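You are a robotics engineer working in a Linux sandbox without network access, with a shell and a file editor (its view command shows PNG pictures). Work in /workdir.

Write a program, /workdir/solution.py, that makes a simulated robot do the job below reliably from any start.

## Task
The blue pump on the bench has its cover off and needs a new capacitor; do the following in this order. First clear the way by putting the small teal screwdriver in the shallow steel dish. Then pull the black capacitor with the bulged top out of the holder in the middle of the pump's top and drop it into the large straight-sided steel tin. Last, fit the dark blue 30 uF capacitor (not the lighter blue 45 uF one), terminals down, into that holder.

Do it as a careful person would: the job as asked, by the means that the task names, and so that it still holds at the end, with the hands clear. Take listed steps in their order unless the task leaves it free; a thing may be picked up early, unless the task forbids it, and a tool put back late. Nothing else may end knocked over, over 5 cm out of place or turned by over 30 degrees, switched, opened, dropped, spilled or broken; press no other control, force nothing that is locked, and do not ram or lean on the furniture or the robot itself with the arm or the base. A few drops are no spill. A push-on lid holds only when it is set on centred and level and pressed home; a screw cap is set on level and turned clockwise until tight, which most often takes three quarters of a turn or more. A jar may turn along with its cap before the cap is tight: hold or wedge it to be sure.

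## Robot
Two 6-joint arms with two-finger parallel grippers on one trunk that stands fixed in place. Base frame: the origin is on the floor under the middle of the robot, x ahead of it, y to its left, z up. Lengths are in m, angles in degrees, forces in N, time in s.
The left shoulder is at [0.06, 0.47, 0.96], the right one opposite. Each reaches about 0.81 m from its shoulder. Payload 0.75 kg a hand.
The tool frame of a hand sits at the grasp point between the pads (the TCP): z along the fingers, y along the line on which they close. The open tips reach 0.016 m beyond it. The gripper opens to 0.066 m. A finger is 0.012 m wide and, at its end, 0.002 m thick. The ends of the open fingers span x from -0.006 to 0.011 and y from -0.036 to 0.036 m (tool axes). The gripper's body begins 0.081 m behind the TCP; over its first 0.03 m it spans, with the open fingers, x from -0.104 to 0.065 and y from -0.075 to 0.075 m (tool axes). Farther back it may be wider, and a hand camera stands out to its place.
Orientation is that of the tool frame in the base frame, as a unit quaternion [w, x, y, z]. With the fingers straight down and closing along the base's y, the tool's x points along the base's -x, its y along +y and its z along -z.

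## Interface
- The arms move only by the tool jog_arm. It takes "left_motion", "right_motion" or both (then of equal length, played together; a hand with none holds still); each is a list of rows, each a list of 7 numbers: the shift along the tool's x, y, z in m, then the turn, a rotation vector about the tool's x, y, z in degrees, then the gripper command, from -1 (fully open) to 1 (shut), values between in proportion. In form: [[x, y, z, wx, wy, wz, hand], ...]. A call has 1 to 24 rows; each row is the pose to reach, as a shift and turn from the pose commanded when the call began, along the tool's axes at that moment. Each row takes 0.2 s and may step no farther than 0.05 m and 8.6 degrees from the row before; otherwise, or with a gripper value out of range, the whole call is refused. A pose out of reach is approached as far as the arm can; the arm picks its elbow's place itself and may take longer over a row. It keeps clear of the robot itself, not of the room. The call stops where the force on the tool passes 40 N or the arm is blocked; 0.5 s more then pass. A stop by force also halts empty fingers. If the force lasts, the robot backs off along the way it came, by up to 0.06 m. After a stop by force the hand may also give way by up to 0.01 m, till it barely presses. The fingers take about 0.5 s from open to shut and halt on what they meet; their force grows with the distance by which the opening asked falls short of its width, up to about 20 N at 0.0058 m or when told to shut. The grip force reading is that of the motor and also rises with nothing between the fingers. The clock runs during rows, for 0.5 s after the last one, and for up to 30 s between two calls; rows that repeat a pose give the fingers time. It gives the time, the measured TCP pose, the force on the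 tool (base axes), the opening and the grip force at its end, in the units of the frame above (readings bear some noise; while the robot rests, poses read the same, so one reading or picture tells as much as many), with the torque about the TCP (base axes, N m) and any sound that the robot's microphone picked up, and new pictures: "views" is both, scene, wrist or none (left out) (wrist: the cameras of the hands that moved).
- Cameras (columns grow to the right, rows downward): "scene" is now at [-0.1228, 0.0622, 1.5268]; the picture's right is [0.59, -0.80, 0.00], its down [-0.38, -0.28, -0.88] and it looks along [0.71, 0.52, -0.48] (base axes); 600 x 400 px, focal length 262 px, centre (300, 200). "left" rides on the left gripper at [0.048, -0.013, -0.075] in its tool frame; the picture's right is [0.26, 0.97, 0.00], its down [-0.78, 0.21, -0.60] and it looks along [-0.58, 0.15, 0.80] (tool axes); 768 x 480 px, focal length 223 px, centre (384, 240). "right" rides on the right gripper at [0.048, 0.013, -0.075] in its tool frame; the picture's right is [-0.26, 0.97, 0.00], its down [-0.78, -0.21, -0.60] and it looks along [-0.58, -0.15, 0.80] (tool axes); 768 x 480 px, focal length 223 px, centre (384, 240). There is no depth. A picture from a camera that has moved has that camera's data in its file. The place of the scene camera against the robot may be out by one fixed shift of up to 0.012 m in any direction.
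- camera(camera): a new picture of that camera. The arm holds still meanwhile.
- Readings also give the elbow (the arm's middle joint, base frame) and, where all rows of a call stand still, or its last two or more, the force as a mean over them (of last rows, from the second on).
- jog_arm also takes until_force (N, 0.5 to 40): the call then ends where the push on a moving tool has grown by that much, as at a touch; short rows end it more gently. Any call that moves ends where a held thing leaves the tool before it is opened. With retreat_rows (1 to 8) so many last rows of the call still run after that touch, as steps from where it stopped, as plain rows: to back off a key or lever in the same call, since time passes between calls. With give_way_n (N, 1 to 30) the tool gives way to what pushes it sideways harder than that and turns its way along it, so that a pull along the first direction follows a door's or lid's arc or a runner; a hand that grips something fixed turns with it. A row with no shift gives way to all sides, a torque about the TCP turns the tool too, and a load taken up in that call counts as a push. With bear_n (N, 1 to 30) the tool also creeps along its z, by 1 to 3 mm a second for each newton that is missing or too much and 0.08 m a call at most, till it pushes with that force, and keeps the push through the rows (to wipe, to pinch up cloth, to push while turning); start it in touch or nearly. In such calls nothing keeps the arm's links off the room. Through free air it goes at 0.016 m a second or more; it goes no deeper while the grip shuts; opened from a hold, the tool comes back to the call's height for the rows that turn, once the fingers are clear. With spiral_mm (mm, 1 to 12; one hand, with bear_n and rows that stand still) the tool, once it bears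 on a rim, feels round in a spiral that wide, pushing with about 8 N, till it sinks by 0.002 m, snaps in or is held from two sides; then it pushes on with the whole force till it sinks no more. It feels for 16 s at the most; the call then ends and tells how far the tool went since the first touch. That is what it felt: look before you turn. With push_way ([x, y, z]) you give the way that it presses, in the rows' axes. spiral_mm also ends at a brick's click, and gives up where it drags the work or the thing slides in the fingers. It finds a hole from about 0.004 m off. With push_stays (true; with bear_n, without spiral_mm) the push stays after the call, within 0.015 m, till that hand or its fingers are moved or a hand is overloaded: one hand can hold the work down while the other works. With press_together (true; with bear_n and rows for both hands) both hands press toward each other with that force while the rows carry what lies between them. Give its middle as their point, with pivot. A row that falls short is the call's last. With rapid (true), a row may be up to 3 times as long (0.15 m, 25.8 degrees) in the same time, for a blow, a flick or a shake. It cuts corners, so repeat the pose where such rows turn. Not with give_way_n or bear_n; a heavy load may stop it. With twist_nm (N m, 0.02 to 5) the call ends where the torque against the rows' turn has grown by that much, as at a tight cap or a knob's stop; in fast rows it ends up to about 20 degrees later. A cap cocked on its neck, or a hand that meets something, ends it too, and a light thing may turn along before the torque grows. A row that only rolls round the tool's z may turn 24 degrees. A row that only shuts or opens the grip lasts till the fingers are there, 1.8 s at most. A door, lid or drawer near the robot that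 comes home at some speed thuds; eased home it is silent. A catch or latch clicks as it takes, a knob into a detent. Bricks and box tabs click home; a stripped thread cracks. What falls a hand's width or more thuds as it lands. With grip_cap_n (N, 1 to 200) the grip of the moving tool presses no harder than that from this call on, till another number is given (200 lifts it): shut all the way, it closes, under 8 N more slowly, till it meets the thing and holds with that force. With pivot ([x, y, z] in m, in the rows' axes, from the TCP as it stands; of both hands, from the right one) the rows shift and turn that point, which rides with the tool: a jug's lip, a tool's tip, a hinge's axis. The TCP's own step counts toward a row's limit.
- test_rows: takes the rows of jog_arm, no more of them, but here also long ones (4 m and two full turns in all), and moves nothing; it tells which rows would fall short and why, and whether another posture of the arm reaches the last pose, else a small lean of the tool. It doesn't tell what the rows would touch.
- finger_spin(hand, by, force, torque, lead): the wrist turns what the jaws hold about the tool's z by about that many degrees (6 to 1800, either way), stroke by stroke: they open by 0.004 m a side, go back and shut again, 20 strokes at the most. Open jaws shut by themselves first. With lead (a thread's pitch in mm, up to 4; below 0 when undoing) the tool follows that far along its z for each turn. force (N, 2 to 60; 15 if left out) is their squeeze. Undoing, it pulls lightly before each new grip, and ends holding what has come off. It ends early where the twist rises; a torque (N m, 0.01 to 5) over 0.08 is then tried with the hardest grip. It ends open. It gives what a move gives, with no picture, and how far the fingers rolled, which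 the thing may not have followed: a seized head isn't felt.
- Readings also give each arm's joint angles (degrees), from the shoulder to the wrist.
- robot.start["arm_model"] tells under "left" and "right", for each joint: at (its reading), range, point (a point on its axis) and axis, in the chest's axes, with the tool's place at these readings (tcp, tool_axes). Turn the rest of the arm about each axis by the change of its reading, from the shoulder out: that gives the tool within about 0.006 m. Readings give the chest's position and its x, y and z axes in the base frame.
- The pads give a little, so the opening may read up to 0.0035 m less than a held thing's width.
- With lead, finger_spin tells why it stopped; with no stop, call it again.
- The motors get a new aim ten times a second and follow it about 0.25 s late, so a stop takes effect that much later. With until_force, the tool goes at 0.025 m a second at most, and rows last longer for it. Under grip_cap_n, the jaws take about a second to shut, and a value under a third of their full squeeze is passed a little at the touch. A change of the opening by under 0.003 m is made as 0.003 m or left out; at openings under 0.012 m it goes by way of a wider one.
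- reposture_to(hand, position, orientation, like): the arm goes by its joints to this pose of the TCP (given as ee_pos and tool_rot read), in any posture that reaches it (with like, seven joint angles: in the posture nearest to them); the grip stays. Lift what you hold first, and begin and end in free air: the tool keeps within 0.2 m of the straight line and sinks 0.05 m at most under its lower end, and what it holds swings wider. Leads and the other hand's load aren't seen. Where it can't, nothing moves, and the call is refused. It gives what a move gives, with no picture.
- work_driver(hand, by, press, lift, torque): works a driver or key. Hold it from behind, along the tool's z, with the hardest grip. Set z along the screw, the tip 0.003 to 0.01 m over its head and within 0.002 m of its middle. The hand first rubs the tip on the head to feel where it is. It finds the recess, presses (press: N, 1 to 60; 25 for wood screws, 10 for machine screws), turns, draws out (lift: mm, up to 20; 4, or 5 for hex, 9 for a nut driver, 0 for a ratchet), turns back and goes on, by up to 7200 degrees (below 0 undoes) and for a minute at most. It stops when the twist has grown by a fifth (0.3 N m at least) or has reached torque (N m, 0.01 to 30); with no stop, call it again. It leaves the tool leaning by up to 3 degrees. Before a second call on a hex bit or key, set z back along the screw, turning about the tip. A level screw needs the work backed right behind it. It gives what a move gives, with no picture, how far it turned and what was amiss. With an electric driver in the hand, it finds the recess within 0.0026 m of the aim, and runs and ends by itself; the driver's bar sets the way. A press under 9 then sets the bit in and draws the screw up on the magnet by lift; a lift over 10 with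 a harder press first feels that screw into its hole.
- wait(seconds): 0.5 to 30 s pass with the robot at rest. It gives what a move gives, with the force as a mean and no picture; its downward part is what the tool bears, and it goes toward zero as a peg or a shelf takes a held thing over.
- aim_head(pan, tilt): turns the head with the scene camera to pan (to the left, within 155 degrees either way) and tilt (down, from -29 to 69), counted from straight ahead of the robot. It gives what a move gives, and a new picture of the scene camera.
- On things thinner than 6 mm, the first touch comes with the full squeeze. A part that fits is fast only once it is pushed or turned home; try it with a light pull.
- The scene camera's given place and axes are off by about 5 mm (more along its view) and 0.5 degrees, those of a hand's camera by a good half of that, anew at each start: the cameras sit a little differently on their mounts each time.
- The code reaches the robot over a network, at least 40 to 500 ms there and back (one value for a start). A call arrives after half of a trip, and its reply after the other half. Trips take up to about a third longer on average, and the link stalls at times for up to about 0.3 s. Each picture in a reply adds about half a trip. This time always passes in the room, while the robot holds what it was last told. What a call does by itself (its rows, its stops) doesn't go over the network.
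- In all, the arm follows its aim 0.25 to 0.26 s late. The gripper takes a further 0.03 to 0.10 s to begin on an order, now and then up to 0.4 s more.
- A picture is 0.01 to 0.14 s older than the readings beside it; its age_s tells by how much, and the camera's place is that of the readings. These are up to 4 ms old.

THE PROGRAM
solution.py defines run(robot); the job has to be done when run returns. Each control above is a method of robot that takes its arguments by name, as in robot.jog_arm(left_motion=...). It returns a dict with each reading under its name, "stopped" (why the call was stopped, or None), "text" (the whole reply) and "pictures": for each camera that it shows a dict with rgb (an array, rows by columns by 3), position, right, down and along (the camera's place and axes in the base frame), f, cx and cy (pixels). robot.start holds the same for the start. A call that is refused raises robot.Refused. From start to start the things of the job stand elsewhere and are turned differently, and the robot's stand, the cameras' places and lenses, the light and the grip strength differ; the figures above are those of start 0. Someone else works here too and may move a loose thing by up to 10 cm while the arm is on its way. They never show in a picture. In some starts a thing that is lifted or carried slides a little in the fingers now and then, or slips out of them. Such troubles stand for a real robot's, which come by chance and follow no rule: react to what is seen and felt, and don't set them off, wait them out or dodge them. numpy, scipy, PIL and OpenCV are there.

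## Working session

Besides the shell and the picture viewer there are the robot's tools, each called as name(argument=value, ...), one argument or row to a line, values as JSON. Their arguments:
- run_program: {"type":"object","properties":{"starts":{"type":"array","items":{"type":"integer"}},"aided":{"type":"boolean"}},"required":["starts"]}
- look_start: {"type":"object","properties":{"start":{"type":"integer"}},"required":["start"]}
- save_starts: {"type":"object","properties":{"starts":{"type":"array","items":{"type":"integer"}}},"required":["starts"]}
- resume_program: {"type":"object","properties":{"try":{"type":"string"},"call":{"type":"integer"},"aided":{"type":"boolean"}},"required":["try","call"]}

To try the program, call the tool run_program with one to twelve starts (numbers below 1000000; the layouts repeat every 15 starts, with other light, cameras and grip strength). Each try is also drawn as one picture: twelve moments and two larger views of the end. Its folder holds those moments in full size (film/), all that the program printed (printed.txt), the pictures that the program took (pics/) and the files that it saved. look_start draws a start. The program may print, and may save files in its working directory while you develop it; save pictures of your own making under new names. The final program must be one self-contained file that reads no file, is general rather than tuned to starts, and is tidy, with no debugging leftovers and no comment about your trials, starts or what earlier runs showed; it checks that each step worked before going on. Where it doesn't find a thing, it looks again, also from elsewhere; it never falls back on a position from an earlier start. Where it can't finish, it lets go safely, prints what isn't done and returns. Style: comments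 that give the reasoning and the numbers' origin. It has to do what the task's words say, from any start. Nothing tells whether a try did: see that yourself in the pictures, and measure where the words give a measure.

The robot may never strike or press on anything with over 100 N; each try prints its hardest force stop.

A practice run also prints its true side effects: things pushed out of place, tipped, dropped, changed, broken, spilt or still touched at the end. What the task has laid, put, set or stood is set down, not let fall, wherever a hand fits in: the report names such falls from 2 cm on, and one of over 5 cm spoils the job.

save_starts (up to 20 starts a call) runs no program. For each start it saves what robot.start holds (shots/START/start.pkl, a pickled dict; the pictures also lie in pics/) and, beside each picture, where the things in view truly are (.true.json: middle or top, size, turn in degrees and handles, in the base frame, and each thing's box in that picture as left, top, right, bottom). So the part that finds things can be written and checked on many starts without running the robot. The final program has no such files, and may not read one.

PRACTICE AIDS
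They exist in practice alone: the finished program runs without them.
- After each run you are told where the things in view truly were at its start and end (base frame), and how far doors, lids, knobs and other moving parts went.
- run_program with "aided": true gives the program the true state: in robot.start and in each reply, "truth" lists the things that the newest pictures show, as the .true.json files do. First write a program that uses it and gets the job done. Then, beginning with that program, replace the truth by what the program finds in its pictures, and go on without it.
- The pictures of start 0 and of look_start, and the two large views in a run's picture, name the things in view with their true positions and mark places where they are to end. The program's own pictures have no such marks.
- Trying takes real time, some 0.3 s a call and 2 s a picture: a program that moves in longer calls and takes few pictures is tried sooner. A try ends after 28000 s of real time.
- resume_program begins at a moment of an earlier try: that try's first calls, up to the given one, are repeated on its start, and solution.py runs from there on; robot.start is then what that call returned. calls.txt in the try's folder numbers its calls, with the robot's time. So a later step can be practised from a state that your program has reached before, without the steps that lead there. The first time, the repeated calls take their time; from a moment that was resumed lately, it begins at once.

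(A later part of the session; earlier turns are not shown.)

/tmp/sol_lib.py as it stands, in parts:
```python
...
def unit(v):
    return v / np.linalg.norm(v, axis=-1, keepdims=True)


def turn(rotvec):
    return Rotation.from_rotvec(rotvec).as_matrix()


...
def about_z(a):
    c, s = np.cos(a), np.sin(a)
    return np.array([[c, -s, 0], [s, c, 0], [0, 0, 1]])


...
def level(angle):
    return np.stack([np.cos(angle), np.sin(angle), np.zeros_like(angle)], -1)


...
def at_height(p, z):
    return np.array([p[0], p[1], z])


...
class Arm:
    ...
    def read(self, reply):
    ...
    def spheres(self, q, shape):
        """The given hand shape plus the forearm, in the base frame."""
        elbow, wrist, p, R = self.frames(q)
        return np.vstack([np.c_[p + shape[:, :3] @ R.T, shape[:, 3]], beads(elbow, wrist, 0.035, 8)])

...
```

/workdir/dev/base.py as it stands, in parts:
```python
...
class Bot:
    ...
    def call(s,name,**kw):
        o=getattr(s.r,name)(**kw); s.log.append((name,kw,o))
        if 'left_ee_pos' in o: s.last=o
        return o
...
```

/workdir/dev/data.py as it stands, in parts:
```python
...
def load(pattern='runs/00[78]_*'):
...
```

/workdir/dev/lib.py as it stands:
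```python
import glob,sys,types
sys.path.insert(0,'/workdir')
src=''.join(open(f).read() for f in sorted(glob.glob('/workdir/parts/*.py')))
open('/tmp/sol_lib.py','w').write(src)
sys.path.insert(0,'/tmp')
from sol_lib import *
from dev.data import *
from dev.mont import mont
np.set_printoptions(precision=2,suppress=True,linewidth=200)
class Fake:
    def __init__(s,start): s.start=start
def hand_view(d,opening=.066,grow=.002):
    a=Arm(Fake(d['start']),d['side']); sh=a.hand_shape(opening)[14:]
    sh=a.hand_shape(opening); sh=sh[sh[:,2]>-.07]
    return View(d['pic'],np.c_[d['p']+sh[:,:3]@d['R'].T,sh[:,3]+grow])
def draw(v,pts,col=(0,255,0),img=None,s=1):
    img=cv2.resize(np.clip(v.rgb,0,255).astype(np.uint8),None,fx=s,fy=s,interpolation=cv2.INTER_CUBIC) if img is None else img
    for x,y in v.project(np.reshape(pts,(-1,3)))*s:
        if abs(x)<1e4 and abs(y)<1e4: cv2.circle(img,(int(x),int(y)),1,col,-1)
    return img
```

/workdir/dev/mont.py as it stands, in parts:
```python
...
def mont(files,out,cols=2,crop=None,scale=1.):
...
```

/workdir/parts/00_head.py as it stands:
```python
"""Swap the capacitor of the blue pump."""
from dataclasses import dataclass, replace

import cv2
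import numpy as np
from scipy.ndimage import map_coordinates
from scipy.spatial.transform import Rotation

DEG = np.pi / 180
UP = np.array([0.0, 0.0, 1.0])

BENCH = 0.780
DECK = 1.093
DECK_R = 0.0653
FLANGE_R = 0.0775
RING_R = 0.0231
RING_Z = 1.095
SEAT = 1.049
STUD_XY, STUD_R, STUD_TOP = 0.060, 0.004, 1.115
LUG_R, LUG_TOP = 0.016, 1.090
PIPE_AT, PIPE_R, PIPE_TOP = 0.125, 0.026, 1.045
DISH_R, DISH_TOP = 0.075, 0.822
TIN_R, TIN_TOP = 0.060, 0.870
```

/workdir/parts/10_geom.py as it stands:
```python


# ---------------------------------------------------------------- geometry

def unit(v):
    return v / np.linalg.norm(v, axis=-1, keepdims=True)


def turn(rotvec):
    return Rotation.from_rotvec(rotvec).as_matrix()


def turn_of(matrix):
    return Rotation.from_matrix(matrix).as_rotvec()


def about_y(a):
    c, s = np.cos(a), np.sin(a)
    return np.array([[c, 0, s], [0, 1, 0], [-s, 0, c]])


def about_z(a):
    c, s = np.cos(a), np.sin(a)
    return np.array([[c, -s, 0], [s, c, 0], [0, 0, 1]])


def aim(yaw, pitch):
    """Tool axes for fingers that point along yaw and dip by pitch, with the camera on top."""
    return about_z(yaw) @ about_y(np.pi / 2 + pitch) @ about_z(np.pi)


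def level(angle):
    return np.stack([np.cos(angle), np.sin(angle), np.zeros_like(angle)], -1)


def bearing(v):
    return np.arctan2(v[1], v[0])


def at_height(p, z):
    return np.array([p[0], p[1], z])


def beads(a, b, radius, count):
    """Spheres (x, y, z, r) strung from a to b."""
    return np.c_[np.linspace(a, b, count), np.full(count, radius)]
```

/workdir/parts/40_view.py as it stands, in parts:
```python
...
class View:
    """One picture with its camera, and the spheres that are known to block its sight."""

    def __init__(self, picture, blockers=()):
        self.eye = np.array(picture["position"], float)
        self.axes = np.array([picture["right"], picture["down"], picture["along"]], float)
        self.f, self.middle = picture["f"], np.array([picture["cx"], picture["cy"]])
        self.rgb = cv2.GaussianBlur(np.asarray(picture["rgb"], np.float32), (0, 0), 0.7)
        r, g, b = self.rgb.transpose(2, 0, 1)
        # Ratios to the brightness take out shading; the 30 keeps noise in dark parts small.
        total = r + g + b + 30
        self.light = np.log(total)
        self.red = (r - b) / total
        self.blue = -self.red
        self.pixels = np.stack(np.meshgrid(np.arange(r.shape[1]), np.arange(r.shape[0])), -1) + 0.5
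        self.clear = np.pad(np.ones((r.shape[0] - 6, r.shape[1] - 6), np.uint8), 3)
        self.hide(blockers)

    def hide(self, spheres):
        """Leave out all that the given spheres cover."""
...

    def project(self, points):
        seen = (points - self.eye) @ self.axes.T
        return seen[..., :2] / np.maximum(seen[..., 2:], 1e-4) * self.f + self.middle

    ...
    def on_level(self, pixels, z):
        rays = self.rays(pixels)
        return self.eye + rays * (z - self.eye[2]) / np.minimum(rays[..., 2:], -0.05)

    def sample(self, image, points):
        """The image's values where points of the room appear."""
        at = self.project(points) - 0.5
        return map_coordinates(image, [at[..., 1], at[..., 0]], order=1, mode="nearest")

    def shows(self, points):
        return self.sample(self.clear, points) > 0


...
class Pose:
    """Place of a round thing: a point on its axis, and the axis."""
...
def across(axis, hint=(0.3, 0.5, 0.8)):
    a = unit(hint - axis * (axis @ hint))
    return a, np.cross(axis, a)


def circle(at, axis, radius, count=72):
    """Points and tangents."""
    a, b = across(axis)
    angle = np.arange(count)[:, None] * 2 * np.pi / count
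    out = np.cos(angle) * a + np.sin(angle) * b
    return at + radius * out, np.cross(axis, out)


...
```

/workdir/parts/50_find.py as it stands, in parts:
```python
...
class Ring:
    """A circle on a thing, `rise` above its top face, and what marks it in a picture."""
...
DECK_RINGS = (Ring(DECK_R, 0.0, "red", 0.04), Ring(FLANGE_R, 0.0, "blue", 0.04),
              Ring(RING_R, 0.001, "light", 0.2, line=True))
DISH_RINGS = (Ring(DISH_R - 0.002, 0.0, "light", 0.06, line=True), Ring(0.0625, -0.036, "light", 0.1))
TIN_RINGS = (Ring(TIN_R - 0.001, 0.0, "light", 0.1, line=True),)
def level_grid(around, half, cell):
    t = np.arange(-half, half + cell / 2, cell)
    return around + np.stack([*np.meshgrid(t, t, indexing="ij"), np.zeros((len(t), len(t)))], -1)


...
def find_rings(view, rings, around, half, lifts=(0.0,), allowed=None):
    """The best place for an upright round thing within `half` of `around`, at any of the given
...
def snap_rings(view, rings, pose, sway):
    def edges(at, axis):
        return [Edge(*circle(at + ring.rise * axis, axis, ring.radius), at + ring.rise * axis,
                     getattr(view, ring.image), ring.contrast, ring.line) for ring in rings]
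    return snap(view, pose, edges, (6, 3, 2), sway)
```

```bash
cd /workdir; python3 - <<'E'
s=open('/workdir/parts/50_find.py').read()
s=s.replace('''DISH_RINGS = (Ring(DISH_R - 0.002, 0.0, "light", 0.06, line=True), Ring(0.0625, -0.036, "light", 0.1))''','''DISH_RINGS = (Ring(DISH_R - 0.002, 0.0, "light", 0.06, line=True), Ring(DISH_R - 0.0015, 0.0, "blue", 0.015),
              Ring(DISH_FLOOR_R, -0.036, "light", 0.1))''')
s+='''

def find_pump(view, around, half):
    """The pump from afar: where a column of its size is steel blue, and the air round it is not."""
    r, g, b = view.rgb.transpose(2, 0, 1)
    steel = (view.blue > np.median(view.blue) + 0.08) & (b - g < 0.62 * (b - r)) & (b - r < 0.55 * b)
    steel = cv2.blur(steel * view.clear.astype(np.float32), (3, 3))
    grid = level_grid(at_height(around, 0.0), half, 0.01)
    side = unit(np.cross(grid - view.eye, UP))

    def share(offsets, heights):
        return np.mean([view.sample(steel, grid + x * side + z * UP) for x in offsets for z in heights], 0)

    body = np.linspace(BENCH, DECK - 0.05, 10)
    score = (share(np.linspace(-0.06, 0.06, 5), body) - 0.6 * share((-0.11, 0.11), body)
             - 0.4 * share((-0.04, 0, 0.04), (BENCH - 0.13, BENCH - 0.1, DECK, DECK + 0.03)))
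    peak = np.unravel_index(score.argmax(), score.shape)
    return Pose(at_height(grid[peak], DECK), UP, score[peak])


def pump_yaw(view, deck):
    """The way that the pump is turned, from its four blue lugs and the red lead on its deck."""
    r, g, b = view.rgb.transpose(2, 0, 1)
    angles = np.arange(360) * DEG

    def profile(image, radii, rise):
        points = deck.at + rise * UP + level(angles) * np.reshape(radii, (-1, 1, 1))
        values, seen = view.sample(image, points), view.shows(points)
        return ((values - np.median(values[seen])) * seen).mean(0) if seen.any() else 0 * angles

    lugs = uniform_filter1d(profile(view.blue.clip(max=0.05), (0.088, 0.092, 0.096), -0.004), 15, mode="wrap")
    quarter = lugs.reshape(4, 90).sum(0).argmax() - 45
    lead = uniform_filter1d(profile((r - g) / (r + g + b), (0.031, 0.036, 0.041), 0.003), 15, mode="wrap")
    return max(quarter + 90 * np.arange(4), key=lambda yaw: lead[(yaw + LEAD_AT) % 360]) * DEG
'''
open('/workdir/parts/50_find.py','w').write(s)
s=open('/workdir/parts/00_head.py').read()
s=s.replace("import map_coordinates","import map_coordinates, uniform_filter1d")
s+="DISH_FLOOR_R = 0.0625\nLEAD_AT = 110\n"
open('/workdir/parts/00_head.py','w').write(s)
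E
cat > dev/t9.py <<'E'
from lib import *
import time
D=load()
def second(v,R,P,half,lifts,b,ex=None):
    return find_rings(v,R,P,half,lifts,lambda g:(np.linalg.norm((g-b.at)[...,:2],axis=-1)>.05))
o=[]
for d in D:
    if d['side']=='scene' and d['tag'] in('survey',):
        v=View(d['pic']); P=at_height(d['T']['nut dish']['centre'],.822);R=DISH_RINGS; b=find_rings(v,R,P,.5); c=second(v,R,P,.5,(0,),b)
        o.append('%.2f/%.2f %s'%(b.fit,c.fit,np.round((b.at-P)[:2]*1e3)))
print(o);o=[]
for d in D:
      if d['side']!='scene' and d['tag'] in ('dishfar','dishnear'):
        v=hand_view(d,grow=.004); L=np.arange(-.03,.031,.0075)
        P=at_height(d['T']['nut dish']['centre'],.822); b=find_rings(v,R,P,.14,L); c=second(v,R,P,.14,L,b); s=snap_rings(v,R,b,1*DEG); s2=snap_rings(v,R,c,1*DEG)
        o.append('%.2f/%.2f s %.2f/%.2f'%(b.fit,c.fit,s.fit,s2.fit))
print(o);o=[]
for d in D:
      if d['side']!='scene' and d['tag'] in ('far','near','driver','hover'):
        v=hand_view(d,grow=.004); L=np.arange(-.03,.031,.0075); R=DECK_RINGS
        P=at_height(d['T']['bulged capacitor']['centre'],DECK); s=snap_rings(v,R,find_rings(v,R,P,.04,L),3*DEG)
        o.append(round(pump_yaw(v,s)/DEG-d['T']['bulged capacitor']['yaw']+130))
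print(o);o=[]
import json
for k in range(15):
    st=pickle.load(open(f'/workdir/shots/{k}/start.pkl','rb')); pic=st['pictures']['scene']
    T={t['name']:t for t in json.load(open(f'/workdir/shots/{k}/pics/000_scene.true.json'))['things']}
    v=View(pic); b=find_pump(v,np.array([.5,0,0]),1.1)
    P=T.get('bulged capacitor',{}).get('centre',[0,0,0]); o.append('%d: %.2f %s'%(k,b.fit,np.round((b.at-P)[:2]*1e3)))
print(o)
E
cd dev; time python3 t9.py
```

```text
['0.63/0.36 [4. 0.]', '0.58/0.36 [ 4. 16.]', '0.61/0.33 [ 3. -1.]', '0.58/0.30 [8. 5.]', '0.60/0.32 [ 0. -3.]', '0.59/0.36 [ 6. 23.]', '0.63/0.35 [ 5. -8.]', '0.59/0.30 [ 1. 11.]', '0.60/0.32 [5. 5.]', '0.61/0.37 [ 11. -13.]']
['0.64/0.20 s 0.71/0.18', '0.49/0.23 s 0.69/0.31', '0.63/0.16 s 0.85/0.27', '0.57/0.22 s 0.74/0.24', '0.63/0.20 s 0.77/0.29', '0.39/0.24 s 0.45/0.24', '0.64/0.23 s 0.80/0.41', '0.57/0.23 s 0.69/0.20', '0.69/0.19 s 0.79/0.23', '0.57/0.22 s 0.75/0.22', '0.64/0.22 s 0.73/0.20', '0.53/0.28 s 0.73/0.16', '0.66/0.20 s 0.76/0.29', '0.52/0.24 s 0.66/0.25', '0.63/0.19 s 0.74/0.19', '0.54/0.22 s 0.70/0.23', '0.57/0.16 s 0.72/0.12', '0.46/0.26 s 0.69/0.15', '0.53/0.17 s 0.64/0.17', '0.57/0.24 s 0.65/0.20']
[-2, 168, 179, -2, 0, 2, 181, 1, 171, 169, 179, -1, -1, 169, 181, 171, -2, 0, 180, 0, -4, -2, -2, -4, -3, -2, 181, 0, 1, 3, 182, 1, -2, 0, 0, 0, -3, -1, 178, 170]
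['0: 0.44 [  2. -61.]', '1: 0.76 [-30.  20.]', '2: 0.81 [-40.   0.]', '3: 0.79 [-30.  10.]', '4: 0.82 [-50. -10.]', '5: 0.39 [ 22. -61.]', '6: 0.78 [-40.   0.]', '7: 0.75 [-39. -11.]', '8: 0.74 [-18. -21.]', '9: 0.81 [-40. -10.]', '10: 0.88 [10. 19.]', '11: 0.67 [-9.  9.]', '12: 0.75 [-20. -20.]', '13: 0.81 [380. 830.]', '14: 0.79 [-20.   0.]']
real	0m49.325s
user	0m48.812s
sys	0m0.538s
```

```bash
cd /workdir; cat > dev/t10.py <<'E'
from lib import *
D=load(); ims=[]
for d in D:
      if d['side']!='scene' and d['tag'] in ('far',):
        v=hand_view(d,grow=.004); L=np.arange(-.03,.031,.0075); R=DECK_RINGS
        P=at_height(d['T']['bulged capacitor']['centre'],DECK); s=snap_rings(v,R,find_rings(v,R,P,.04,L),3*DEG)
        g=level_grid(np.zeros(3),.12,.00065); g=np.stack([-g[...,0],-g[...,1],g[...,2]],-1)
        T=turn(np.cross(UP,s.axis))@about_z((d['T']['bulged capacitor']['yaw']-130)*DEG)
        pts=s.at+g@T.T
        im=np.stack([v.sample(d['pic']['rgb'][...,k],pts) for k in range(3)],-1); im[~v.shows(pts)]//=2
        for a in(-1,1):
          for b in(-1,1): cv2.circle(im,(int(184.6+a*.06/.00065),int(184.6+b*.06/.00065)),25,(0,255,0),1)
        ims.append(im)
mont(ims,'/workdir/pics/m.png',5)
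E
cd dev; time python3 t10.py
```

```text
real	0m3.358s
user	0m3.320s
sys	0m0.223s
```

View /workdir/pics/m.png

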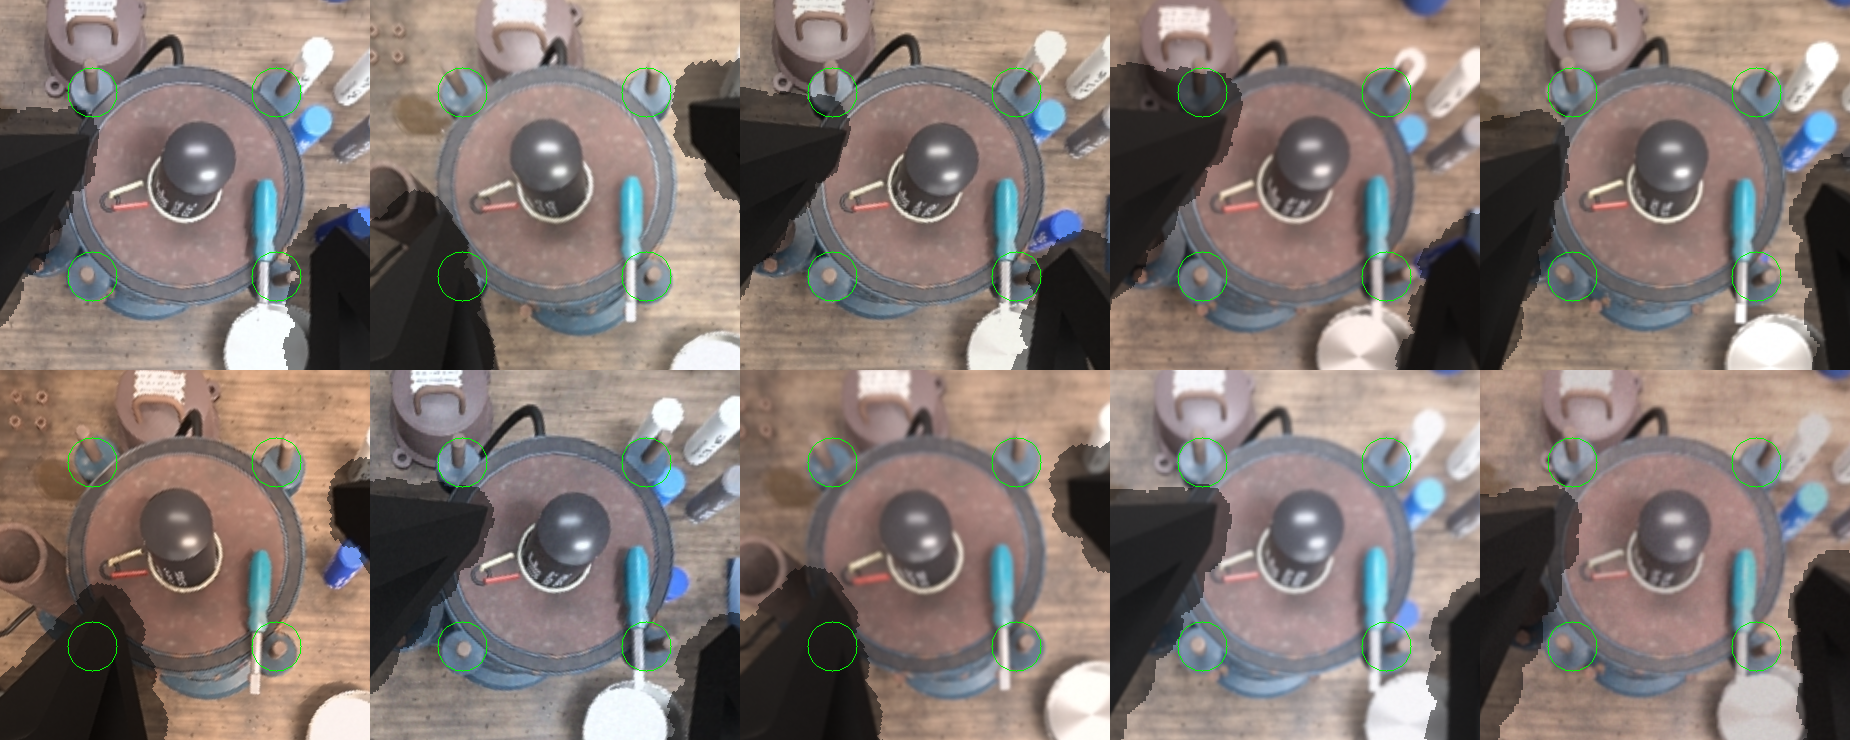

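```bash
cd /workdir; python3 - <<'E'
s=open('/workdir/parts/50_find.py').read()
i=s.index('def pump_yaw')
s=s[:i]+'''def pump_yaw(view, deck):
    """The way that the pump is turned, by the red lead on its deck; None if that is hidden."""
    r, g, b = view.rgb.transpose(2, 0, 1)
    spokes = level(np.arange(360) * DEG) @ tilt_to(deck.axis).T
    points = deck.at + 0.004 * deck.axis + spokes * np.linspace(0.031, 0.043, 5)[:, None, None]
    redness, seen = view.sample((r - g) / (r + g + b + 30), points), view.shows(points)
    if seen.mean() < 0.5:
        return None
    lead = uniform_filter1d(((redness - np.median(redness[seen])) * seen).mean(0), 5, mode="wrap")
    return lead.argmax() * DEG - LEAD_AT if lead.max() > 0.035 else None


# ---------------------------------------------------------------- finding the loose things

def navy(view):
    """(blue - green) / (blue - red) is about 0.8 on the 30 uF sleeve and 0.5 on the 45 uF one."""
    r, g, b = view.rgb.transpose(2, 0, 1)
    return (b - g > 0.66 * (b - r)) & (b - g > 0.22 * b + 6)


def teal(view):
    """The same ratio is under 0.3 on the screwdriver's handle."""
    r, g, b = view.rgb.transpose(2, 0, 1)
    return (b - g < 0.33 * (b - r) + 8) & (g - r > 0.16 * g + 8) & (b > 0.8 * g)


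def black(view):
    """Far darker than the bench, and without a colour of its own."""
    return (view.light < np.percentile(view.light[view.clear > 0], 65) - 0.62) & (np.abs(view.red) < 0.09)


@dataclass
class Thing:
    """A loose thing. Its coloured part is a cylinder; the pose is that cylinder's middle, with
    the axis toward a capacitor's top or the screwdriver's blade."""
    name: str
    radius: float
    half: float
    colour: callable
    pose: Pose = None


def outline(view, thing, at, axis):
    """Points and tangents on the silhouette of a thing's cylinder."""
    sight = view.eye - at
    near, beside = across(axis, sight)
    limit = thing.radius / max(sight @ near, thing.radius)
    points, tangents = [], []
    for end in (-1, 1):
        ring, along = circle(at + end * thing.half * axis, axis, thing.radius, 60)
        front = (ring - at) @ near > limit * thing.radius
        keep = front != (end * (sight @ axis) > thing.half)
        side = thing.radius * (limit * near + end * np.sqrt(1 - limit ** 2) * beside)
        line = at + side + np.linspace(-0.9, 0.9, 14 * (limit < 1))[:, None] * thing.half * axis
        points += [ring[keep], line]
        tangents += [along[keep], np.tile(axis, (len(line), 1))]
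    return np.vstack(points), np.vstack(tangents)


def filled(view, pixels):
    """The convex hull of pixels, as a mask."""
    hull = cv2.convexHull(np.clip(pixels - 0.5, -2000, 2000).astype(np.float32))
    return cv2.fillConvexPoly(np.zeros_like(view.clear), np.rint(hull * 16).astype(np.int32), 1, shift=4)


def overlap(view, thing, pose, mask):
    """Intersection over union of a mask and a thing's silhouette, where they are in sight."""
    shape = filled(view, view.project(outline(view, thing, pose.at, pose.axis)[0]))
    return (shape & mask & view.clear).sum() / max(((shape | mask) & view.clear).sum(), 0.6 * shape.sum(), 1)


def patches(view, thing, around):
    """Masks of the patches of a thing's colour that are large enough to be it, with print and
    glare filled in."""
    scale = view.f / np.linalg.norm(around - view.eye)
    gap = int(0.12 * thing.radius * scale) * 2 + 1
    mask = cv2.morphologyEx(thing.colour(view) & view.clear, cv2.MORPH_CLOSE, np.ones((gap, gap), np.uint8))
    count, labels, stats, _ = cv2.connectedComponentsWithStats(mask)
    least = max(0.2 * (thing.radius * scale) ** 2 * np.pi, 5)
    return [filled(view, view.pixels[labels == k]) for k in range(1, count) if stats[k, 4] >= least]


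def resting(thing, spot, axis):
    """The pose of a thing that rests on the point `spot`."""
    return Pose(spot + UP * (abs(axis[2]) * thing.half + np.hypot(*axis[:2]) * thing.radius), axis)


def find_thing(view, thing, around, half):
    """The patch within `half` of `around` that looks most like the thing standing or lying on
    that level. Which end of a lying thing is which is left open."""
    axes = list(level(np.arange(12) * np.pi / 12)) + [UP] * (thing.radius > 0.015)
    best = Pose(around, UP, 0.0)
    for mask in patches(view, thing, around):
        middle = view.pixels[mask > 0].mean(0)
        for axis in axes:
            pose = resting(thing, around, axis)
            pose.at = view.on_level(middle, pose.at[2])
            if np.linalg.norm((pose.at - around)[:2]) < half:
                # The near end looms larger, so the silhouette's middle is not the thing's.
                shape = filled(view, view.project(outline(view, thing, pose.at, axis)[0]))
                pose.at = view.on_level(2 * middle - view.pixels[shape > 0].mean(0), pose.at[2])
                pose.fit = overlap(view, thing, pose, mask)
                best = max(best, pose, key=lambda p: p.fit)
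    return best
'''
open('/workdir/parts/50_find.py','w').write(s)
s=open('/workdir/parts/00_head.py').read()
s=s.replace("LEAD_AT = 110","LEAD_AT = 111 * DEG")
open('/workdir/parts/00_head.py','w').write(s)
s=open('/workdir/parts/10_geom.py').read()
s=s.replace('''def level(angle)''','''def tilt_to(axis, start=UP):
    """The shortest rotation that takes `start` to `axis`."""
    normal = np.cross(start, axis)
    return turn(normal / max(np.linalg.norm(normal), 1e-9) * np.arctan2(np.linalg.norm(normal), start @ axis))


def level(angle)''')
open('/workdir/parts/10_geom.py','w').write(s)
E
cat > dev/t11.py <<'E'
from lib import *
import json
D=load(); o=[];o2=[]
new=Thing('new',.02,.041,navy); drv=Thing('drv',.0063,.0245,teal)
for d in D:
      if d['side']!='scene' and d['tag'] in ('far','near','driver','hover'):
        v=hand_view(d,grow=.004); L=np.arange(-.03,.031,.0075); R=DECK_RINGS
        P=at_height(d['T']['bulged capacitor']['centre'],DECK); s=snap_rings(v,R,find_rings(v,R,P,.04,L),3*DEG)
        y=pump_yaw(v,s); y0=(d['T']['bulged capacitor']['yaw']-130)*DEG
        o.append(None if y is None else round(((y-y0)/DEG+180)%360-180))
        b=find_thing(v,drv,s.at,.1); o2.append('%.2f %s'%(b.fit,np.round(about_z(y0).T@(b.at-s.at)*1e3)[:2]))
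print(o);print(o2);o=[]
for k in range(15):
    st=pickle.load(open(f'/workdir/shots/{k}/start.pkl','rb')); pic=st['pictures']['scene']
    T={t['name']:t for t in json.load(open(f'/workdir/shots/{k}/pics/000_scene.true.json'))['things']}
    v=View(pic); P=at_height(T[CAP]['centre'],BENCH); b=find_thing(v,new,P,1.); 
    v.hide([[*b.at,.05]]); c=find_thing(v,new,P,1.)
    o.append('%d: %.2f %s %d /%.2f %s'%(k,b.fit,np.round((b.at-P)[:2]*1e3),b.axis[2],c.fit,np.round((c.at-P)[:2]*1e3)))
print(o);o=[]
for d in D:
    if d['tag'] in('survey','capfar','capnear'):
        v=hand_view(d,grow=.004) if d['side']!='scene' else View(d['pic']); P=at_height(d['T'][CAP]['centre'],BENCH); b=find_thing(v,new,P,.3); 
        v.hide([[*b.at,.05]]); c=find_thing(v,new,P,.3)
        o.append('%s: %.2f %s %d /%.2f'%(d['side'][0],b.fit,np.round((b.at-P)[:2]*1e3),b.axis[2],c.fit))
print(o)
E
cd dev; time python3 t11.py
```

```text
[4, 4, None, 2, 5, 4, None, 4, 4, 4, None, 3, 5, 4, None, 4, 4, 4, None, 3, 1, 3, 3, 1, 6, 4, None, 4, 6, 5, None, 4, 6, 6, 5, 3, 5, 5, None, 2]
['0.85 [-25. -49.]', '0.76 [-24. -48.]', '0.88 [-25. -48.]', '0.88 [-25. -49.]', '0.80 [-21. -49.]', '0.89 [-23. -49.]', '0.88 [-22. -49.]', '0.89 [-23. -50.]', '0.84 [-24. -50.]', '0.83 [-24. -49.]', '0.86 [-23. -49.]', '0.87 [-24. -49.]', '0.79 [-22. -50.]', '0.80 [-23. -49.]', '0.82 [-22. -50.]', '0.81 [-22. -49.]', '0.86 [-25. -49.]', '0.82 [-23. -50.]', '0.88 [-24. -48.]', '0.89 [-24. -50.]', '0.70 [-24. -47.]', '0.72 [-25. -47.]', '0.73 [-25. -48.]', '0.73 [-24. -47.]', '0.82 [-24. -49.]', '0.87 [-25. -48.]', '0.86 [-25. -49.]', '0.87 [-24. -48.]', '0.76 [-20. -49.]', '0.81 [-21. -49.]', '0.79 [-20. -49.]', '0.79 [-21. -49.]', '0.84 [-25. -49.]', '0.79 [-24. -48.]', '0.87 [-25. -49.]', '0.80 [-23. -48.]', '0.77 [-23.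 -49.]', '0.71 [-23. -48.]', '0.80 [-24. -48.]', '0.72 [-23. -48.]']
['0: 0.80 [17.  8.] 1 /0.68 [317. 164.]', '1: 0.90 [28. -6.] 0 /0.64 [403. -47.]', '2: 0.90 [37.  1.] 0 /0.64 [411.  -1.]', '3: 0.89 [30. -9.] 0 /0.64 [391. -72.]', '4: 0.84 [22.  0.] 0 /0.71 [ 428. -161.]', '5: 0.96 [29. 37.] 0 /0.68 [347. 317.]', '6: 0.86 [41. 11.] 0 /0.63 [ 420. -136.]', '7: 0.69 [49. 31.] 1 /0.23 [ 2. -3.]', '8: 0.90 [19. 19.] 1 /0.64 [244. 277.]', '9: 0.90 [36. -7.] 0 /0.66 [402. -41.]', '10: 0.75 [14. 29.] 1 /0.67 [273. 209.]', '11: 0.59 [44. 33.] 1 /0.33 [142. 137.]', '12: 0.90 [ 32. -16.] 0 /0.61 [ 427. -125.]', '13: 0.89 [26. 19.] 1 /0.82 [308. 308.]', '14: 0.92 [31. -9.] 0 /0.62 [431.  -3.]']
['s: 0.88 [9. 4.] 1 /0.00', 'r: 0.86 [-10.   5.] 1 /0.42', 'r: 0.87 [-6.  4.] 1 /0.00', 's: 0.92 [9. 4.] 1 /0.00', 's: 0.88 [29. 34.] 0 /0.00', 'l: 0.85 [-7. -8.] 1 /0.00', 'l: 0.90 [-6.  2.] 1 /0.00', 's: 0.14 [65. 53.] 0 /0.00', 's: 0.90 [31. -5.] 0 /0.60', 'r: 0.98 [-4. -2.] 1 /0.12', 'r: 0.97 [-5.  4.] 1 /0.19', 's: 0.93 [9. 0.] 1 /0.61', 's: 0.96 [31. -9.] 0 /0.00', 'r: 0.91 [-7. -6.] 1 /0.00', 'r: 0.93 [-10.  10.] 1 /0.00', 's: 0.92 [ 30. -10.] 0 /0.00', 's: 0.89 [31.  3.] 0 /0.00', 'l: 0.90 [-15.   4.] 1 /0.17', 's: 0.87 [12. 20.] 1 /0.00', 'l: 0.82 [11.  9.] 1 /0.00', 'l: 0.74 [30. 13.] 0 /0.00', 's: 0.16 [-10.   1.] 0 /0.00', 's: 0.92 [36. -6.] 0 /0.00', 'r: 0.93 [-0.  7.] 1 /0.13', 'r: 0.93 [-0.  4.] 1 /0.19', 's: 0.92 [14. -1.] 1 /0.00', 's: 0.91 [ 8. 13.] 1 /0.24', 'l: 0.91 [ 2. -2.] 1 /0.13', 'l: 0.94 [ 2. -3.] 1 /0.00', 's: 0.54 [ -9. 130.] 0 /0.34', 's: 0.89 [7. 8.] 1 /0.00', 'r: 0.95 [5. 4.] 1 /0.00', 'r: 0.93 [2. 4.] 1 /0.00', 's: 0.79 [18.  8.] 1 /0.00', 's: 0.82 [37. -4.] 0 /0.21', 'l: 0.77 [-17.   8.] 1 /0.26']
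real	0m17.518s
user	0m17.438s
sys	0m0.387s
```

```bash
cd /workdir; cat > parts/00_head.py <<'E'
"""Swap the capacitor of the blue pump."""
from dataclasses import dataclass

import cv2
import numpy as np
from scipy.ndimage import map_coordinates, uniform_filter1d
from scipy.sparse.csgraph import dijkstra
from scipy.spatial.transform import Rotation

DEG = np.pi / 180
UP = np.array([0.0, 0.0, 1.0])

BENCH = 0.780
DECK, DECK_R, FLANGE_R = 1.093, 0.0653, 0.0775
RING_R, HOLDER_DEPTH = 0.0231, 0.044
STUD_XY, STUD_R, STUD_RISE, LUG_R = 0.060, 0.004, 0.022, 0.016
PIPE_AT, PIPE_R, PIPE_TOP = 0.125, 0.026, 1.045
LEAD_AT = 115 * DEG
DISH_R, DISH_TOP, DISH_FLOOR_R, DISH_FLOOR = 0.075, 0.822, 0.0625, 0.792
TIN_R, TIN_TOP, TIN_FLOOR = 0.060, 0.870, 0.785
E
cat > parts/20_arm.py <<'E'


# ---------------------------------------------------------------- the arms

FULL_OPENING = 0.066


class Trouble(Exception):
    """A step did not go as planned; the job looks again and decides anew."""


class Arm:
    """Kinematics, shape and motion of one arm. A posture q is six joint angles in radians."""

    # Half the width of each joint's friction band: a command that turns round has to cross it
    # before the joint follows. Measured by stepping each joint to and fro, and set a quarter
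    # low, as falling short is mended by the next small step while overshooting is not.
    PLAY = np.array([0.08, 0.85, 0.30, 0.10, 0.20, 0.10]) * DEG
    JOINTS = [0, 1, 3, 4, 5, 6]

    def __init__(self, robot, side):
        self.robot, self.side = robot, side
        model = robot.start["arm_model"][side]
        points = np.array(model["point"])
        self.shoulder = points[1] + robot.start["chest position"]
        self.upper = np.linalg.norm(points[3] - points[1])
        self.fore = np.linalg.norm(points[5] - points[3])
        self.wrist = np.linalg.norm(model["tcp"] - points[5])
        # The elbow sits 0.06 m ahead of the 0.3 m upper arm's line.
        self.crank = np.arctan2(0.06, 0.3)
        roll = np.sign(model["axis"][0][2])
        self.signs = np.array([roll, 1, 1, roll, 1, roll])
        # Elbow and wrist always keep some bend: straight, they would not follow a planned path.
        self.limits = (np.array(model["range"])[self.JOINTS] + [4, -4]) * DEG
        self.limits[[2, 4], 0] = self.crank + 12 * DEG, 10 * DEG
        # How the hand is truly turned against its reading, in tool axes; learnt from pictures.
        self.skew = np.eye(3)
        self.play = np.zeros(6)
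        self.opening = FULL_OPENING
        self.read(robot.start)
        self.home = self.q.copy()

    def read(self, reply):
        w, x, y, z = reply[self.side + "_tool_rot"]
        self.width = reply[self.side + "_gripper_width"]
        self.q = np.array(reply[self.side + "_joint angles"])[self.JOINTS] * self.signs * DEG
        self.p = np.array(reply[self.side + "_ee_pos"])
        self.reading = Rotation.from_quat([x, y, z, w]).as_matrix()
        # The pose reading is finer than the joint readings, except near a straight wrist.
        finer = self.solve(self.p, self.R)
        if finer is not None and np.abs(finer - self.q).max() < 2 * DEG:
            self.q = finer

    @property
    def R(self):
        return self.reading @ self.skew

    # -- kinematics

    def frames(self, q):
        """Elbow, wrist, TCP and tool axes, as they would be read."""
        base = about_z(q[0])
        elbow = self.shoulder + base @ about_y(q[1] + self.crank)[:, 2] * self.upper
        fore = base @ about_y(q[1] + q[2])
        wrist = elbow + fore[:, 2] * self.fore
        R = fore @ about_z(q[3]) @ about_y(q[4]) @ about_z(q[5])
        return elbow, wrist, wrist + R[:, 2] * self.wrist, R

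    def pose(self, q):
        p, R = self.frames(q)[2:]
        return p, R @ self.skew

    def solve(self, p, R):
        """The elbow-up posture for a pose; None if it is out of reach."""
        R = R @ self.skew.T
        w = p - R[:, 2] * self.wrist - self.shoulder
        d = np.linalg.norm(w)
        if not 0.12 < d < self.upper + self.fore:
            return None
        lean = np.arctan2(np.hypot(w[0], w[1]), w[2])
        unequal = self.upper ** 2 - self.fore ** 2
        upper = lean - np.arccos((d * d + unequal) / (2 * self.upper * d)) - self.crank
        fore = lean + np.arccos((d * d - unequal) / (2 * self.fore * d))
        M = (about_z(bearing(w)) @ about_y(fore)).T @ R
        q = np.array([bearing(w), upper, fore - upper, np.arctan2(M[1, 2], M[0, 2]),
                      np.arccos(min(M[2, 2], 1)), np.arctan2(M[2, 1], -M[2, 0])])
        return q if (q > self.limits[:, 0]).all() and (q < self.limits[:, 1]).all() else None

    def strain(self, q):
        """0 in an easy posture, rising to 1 for each joint that nears a limit."""
        room = np.minimum(q - self.limits[:, 0], self.limits[:, 1] - q)
        return (np.maximum(1 - room / (np.array([10, 10, 35, 20, 25, 15]) * DEG), 0) ** 2).sum()

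    # -- shape

    def fingers(self, opening, count=6):
        """Spheres that cover the fingers, in tool axes (outlines taken from side views of them)."""
        parts = []
        for side in (1, -1):
            for t in np.linspace(0, 1, count):
                r = 0.003 + 0.009 * t
                y, z = side * (opening / 2 + r + 0.005 * t), 0.013 - 0.068 * t
                parts.append(beads([0.007 + 0.006 * t, y, z], [-0.019 * t, y, z], r, 2))
        return np.vstack(parts)

    def hand(self, opening):
        """The fingers, the camera on top, their rail, the body, and the bracket underneath."""
        cube = 0.014 * self.signs[0]
        return np.vstack([self.fingers(opening, 9),
                          beads([0.053, cube, -0.082], [0.02, cube, -0.086], 0.012, 3),
                          beads([-0.004, -0.06, -0.086], [-0.004, 0.06, -0.086], 0.024, 7),
                          beads([-0.01, 0, -0.12], [-0.01, 0, -0.19], 0.036, 3),
                          beads([-0.055, 0, -0.128], [-0.082, 0, -0.12], 0.032, 2)])

    def body(self, q, shape):
        """Spheres given in tool axes, and those of the forearm, in the base frame."""
        elbow, wrist, p, R = self.frames(q)
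        return placed(shape, p, R @ self.skew), beads(elbow, wrist, 0.035, 8)

    # -- motion

    def follow(self, path, speed=0.04):
        """Play a path of postures, with at most `speed` metres and 6 degrees a row."""
        knots, goals = [self.q] + list(path), []
        for a, b in zip(knots, knots[1:]):
            probe = [self.pose(q) for q in np.linspace(a, b, 5)]
            span = max(max(np.linalg.norm(p1 - p0) / speed, np.linalg.norm(turn_of(R1 @ R0.T)) / (6 * DEG))
                       for (p0, R0), (p1, R1) in zip(probe, probe[1:]))
            goals += list(np.linspace(a, b, int(max(4 * span, np.abs(b - a).max() / (9 * DEG))) + 2)[1:])
        for first in range(0, len(goals), 18):
            self.send(goals[first:first + 18])

    def send(self, goals, **options):
        """One call. Each joint's command leads by its friction band in the way that it turns."""
        start = previous = self.q
        p0, R0 = self.frames(start + self.play)[2:]
        grip = float(np.clip(1 - 2 * self.opening / FULL_OPENING, -1, 1))
        play, rows, last = self.play.copy(), [], np.zeros(6)
        for q in goals:
            turning = np.abs(q - previous) > 0.1 * DEG
            play[turning] = (np.sign(q - previous) * self.PLAY)[turning]
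            previous = np.where(turning, q, previous)
            p, R = self.frames(q + play)[2:]
            row = np.r_[R0.T @ (p - p0), turn_of(R0.T @ R) / DEG]
            # The interface takes 0.05 m and 8.6 degrees a row.
            parts = int(max(np.linalg.norm((row - last)[:3]) / 0.049, np.linalg.norm((row - last)[3:]) / 8.3)) + 1
            rows += [[*map(float, step), grip] for step in np.linspace(last, row, parts + 1)[1:]]
            last = row
        reply = self.robot.jog_arm(**{self.side + "_motion": rows[:24]}, **options)
        self.read(reply)
        followed = (np.abs(self.q - start) > 0.25 * DEG) & (play * (self.q - start) > 0)
        self.play = np.where(followed, play, np.clip(play + goals[-1] - self.q, -self.PLAY, self.PLAY))
        if reply["stopped"] and not options:
            raise Trouble(f"the {self.side} arm was stopped: {reply['stopped']}")
        return reply

    def slide(self, p, R=None, speed=0.012):
        """Take the TCP straight to a pose near by."""
        p0, R0 = self.p, self.R
        swing = np.zeros(3) if R is None else turn_of(R @ R0.T)
        count = int(max(np.linalg.norm(p - p0) / 0.012, np.linalg.norm(swing) / (4 * DEG))) + 1
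        path = [self.solve(p0 + s * (p - p0), turn(s * swing) @ R0) for s in np.arange(1, count + 1) / count]
        if any(q is None for q in path) or np.abs(np.diff([self.q, *path], axis=0)).max() > 40 * DEG:
            raise Trouble("a pose is out of reach")
        self.follow(path, speed)

    def settle(self, p, R, within=0.0015, tries=5):
        """Slide to a pose, and again until the reading is there."""
        for _ in range(tries):
            if np.linalg.norm(self.p - p) < within and np.linalg.norm(turn_of(R @ self.R.T)) < 1.2 * DEG:
                return
            self.slide(p, R)

    def press(self, seconds, force, **options):
        """Creep straight down until the hand bears on something with that force."""
        way = [float(v) for v in -UP @ self.reading]
        return self.send([self.q] * int(seconds / 0.2), bear_n=force, push_way=way, **options)

    def grip(self, opening):
        self.opening = opening
        self.send([self.q] * 4)
E
python3 - <<'E'
s=open('/workdir/parts/10_geom.py').read()
s+='''

def placed(spheres, p, R):
    """Spheres given in the frame (p, R), in the base frame."""
    return np.c_[p + spheres[:, :3] @ R.T, spheres[:, 3]]


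def apart(a, b):
    """Distance as seen from above."""
    return np.linalg.norm((a - b)[..., :2], axis=-1)
'''
open('/workdir/parts/10_geom.py','w').write(s)
E
cat > parts/30_plan.py <<'E'


# ---------------------------------------------------------------- keeping clear

def post(at, radius, top, hollow=False):
    """An upright cylinder that stands on the bench; a hollow one is only its wall."""
    return [at[0], at[1], radius, top, float(hollow)]


def pump_posts(deck, yaw):
    """The motor, its foot, four lugs with their studs, and the outlet with its flange."""
    posts = [post(deck, FLANGE_R, deck[2]), post(deck, 0.093, 0.90)]
    for k in range(4):
        stud = deck + level(yaw + (k + 0.5) * np.pi / 2) * STUD_XY * 2 ** 0.5
        posts += [post(stud, LUG_R, deck[2] - 0.002), post(stud, STUD_R, deck[2] + STUD_RISE)]
    pipe = deck + level(yaw + np.pi / 2) * PIPE_AT
    return posts + [post(pipe, PIPE_R, PIPE_TOP), post(pipe, 0.048, 0.94)]


@dataclass
class Room:
    """What there is to keep clear of. Only round the job's own `sites` is the bench known to be
    free; elsewhere the hand stays above the tallest thing on it, the 1.07 m switch box."""
    posts: list
    sites: list
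    floor: float = BENCH

    def gap(self, spheres):
        """The least distance of any sphere from the posts, the bench and the robot's own table."""
        x, y, z, r = spheres.T
        px, py, radius, top, hollow = np.array(self.posts).T
        side = np.hypot(x[:, None] - px, y[:, None] - py) - radius
        side, over = np.where(hollow > 0, np.abs(side), side), z[:, None] - top
        away = np.hypot(np.maximum(side, 0), np.maximum(over, 0)) + np.minimum(np.maximum(side, over), 0)
        return (np.minimum(away.min(1), z - np.where(x < 0.21, 0.85, self.floor)) - r).min()

    def clearance(self, arm, q, shape):
        hand, forearm = arm.body(q, shape)
        inside = 0.31 - apart(hand[:, None, :3], np.array(self.sites)).min(1)
        unknown = (np.maximum(inside, hand[:, 2] - 1.08) - hand[:, 3]).min()
        return min(self.gap(np.vstack([hand, forearm])), unknown)


# Roughly how far a radian of each joint takes the hand; the roll counts as it swings the load.
SWEEP = np.array([0.5, 0.5, 0.35, 0.1, 0.2, 0.08])


def route(arm, goal, room, shape):
    """The shortest path of postures to `goal` that keeps 3.5 cm clear, or as much as its ends
    do, by way of stations above and behind both ends. Links are only tested once they are used."""
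    nodes = [arm.q, goal]
    for q in (arm.q, goal):
        p, R = arm.pose(q)
        nodes.append(np.r_[q[0], arm.home[1:3], q[3], max(q[4], 45 * DEG), q[5]])
        nodes += [arm.solve(p + way, R) for up in (0, 0.05, 0.12, 0.22, 0.32)
                  for way in (up * UP, up * UP - 0.06 * R[:, 2], up * UP - 0.13 * level(q[0]))]
    nodes = np.array([q for q in nodes if q is not None])
    gaps = np.array([room.clearance(arm, q, shape) for q in nodes])
    lengths = np.linalg.norm((nodes[:, None] - nodes) * SWEEP, axis=-1) + 0.02
    tight = np.r_[False, False, gaps[2:] < 0.025]
    lengths[tight], lengths[:, tight] = np.inf, np.inf
    free = set()
    while True:
        distance, before = dijkstra(lengths, indices=1, return_predecessors=True)
        if np.isinf(distance[0]):
            raise Trouble("there is no free way for the arm")
        way = [0]
        while way[-1] != 1:
            way.append(before[way[-1]])
        for a, b in zip(way, way[1:]):
            if (a, b) not in free:
                # The margin grows with the distance from a tight end, as does the arm's straying.
                s = np.linspace(0, 1, int(lengths[a, b] / 0.012) + 3)[1:-1]
                ramp = 0.15 * lengths[a, b]
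                margins = np.minimum(0.038, np.minimum(gaps[a] + s * ramp, gaps[b] + (1 - s) * ramp)) - 0.004
                if any(room.clearance(arm, nodes[a] + t * (nodes[b] - nodes[a]), shape) < margin
                       for t, margin in zip(s, margins)):
                    lengths[a, b] = lengths[b, a] = np.inf
                    break
                free.add((a, b))
        else:
            return nodes[way[1:]]
E
python3 - <<'E'
s=open('/workdir/parts/40_view.py').read()
s=s.replace('''    def __init__(self, picture, blockers=()):
        self.eye = np.array(picture["position"], float)
        self.axes = np.array([picture["right"], picture["down"], picture["along"]], float)
''','''    def __init__(self, picture, blockers=()):
        self.eye = np.array(picture["position"], float)
        self.axes = np.array([picture["right"], picture["down"], picture["along"]], float)
''')
s=s.replace("        self.blue = -self.red\n","        self.blue, self.dark = -self.red, -self.light\n        self.navy, self.teal = (b - g) / total, (g - r) / total\n")
s=s.replace('''    def project(self, points):''','''    def swing(self, pivot, rotation):
        """Correct the camera's place by a rotation about a point."""
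        self.eye = pivot + rotation @ (self.eye - pivot)
        self.axes = self.axes @ rotation.T

    def project(self, points):''')
open('/workdir/parts/40_view.py','w').write(s)
E
```

```text
(no output)
```

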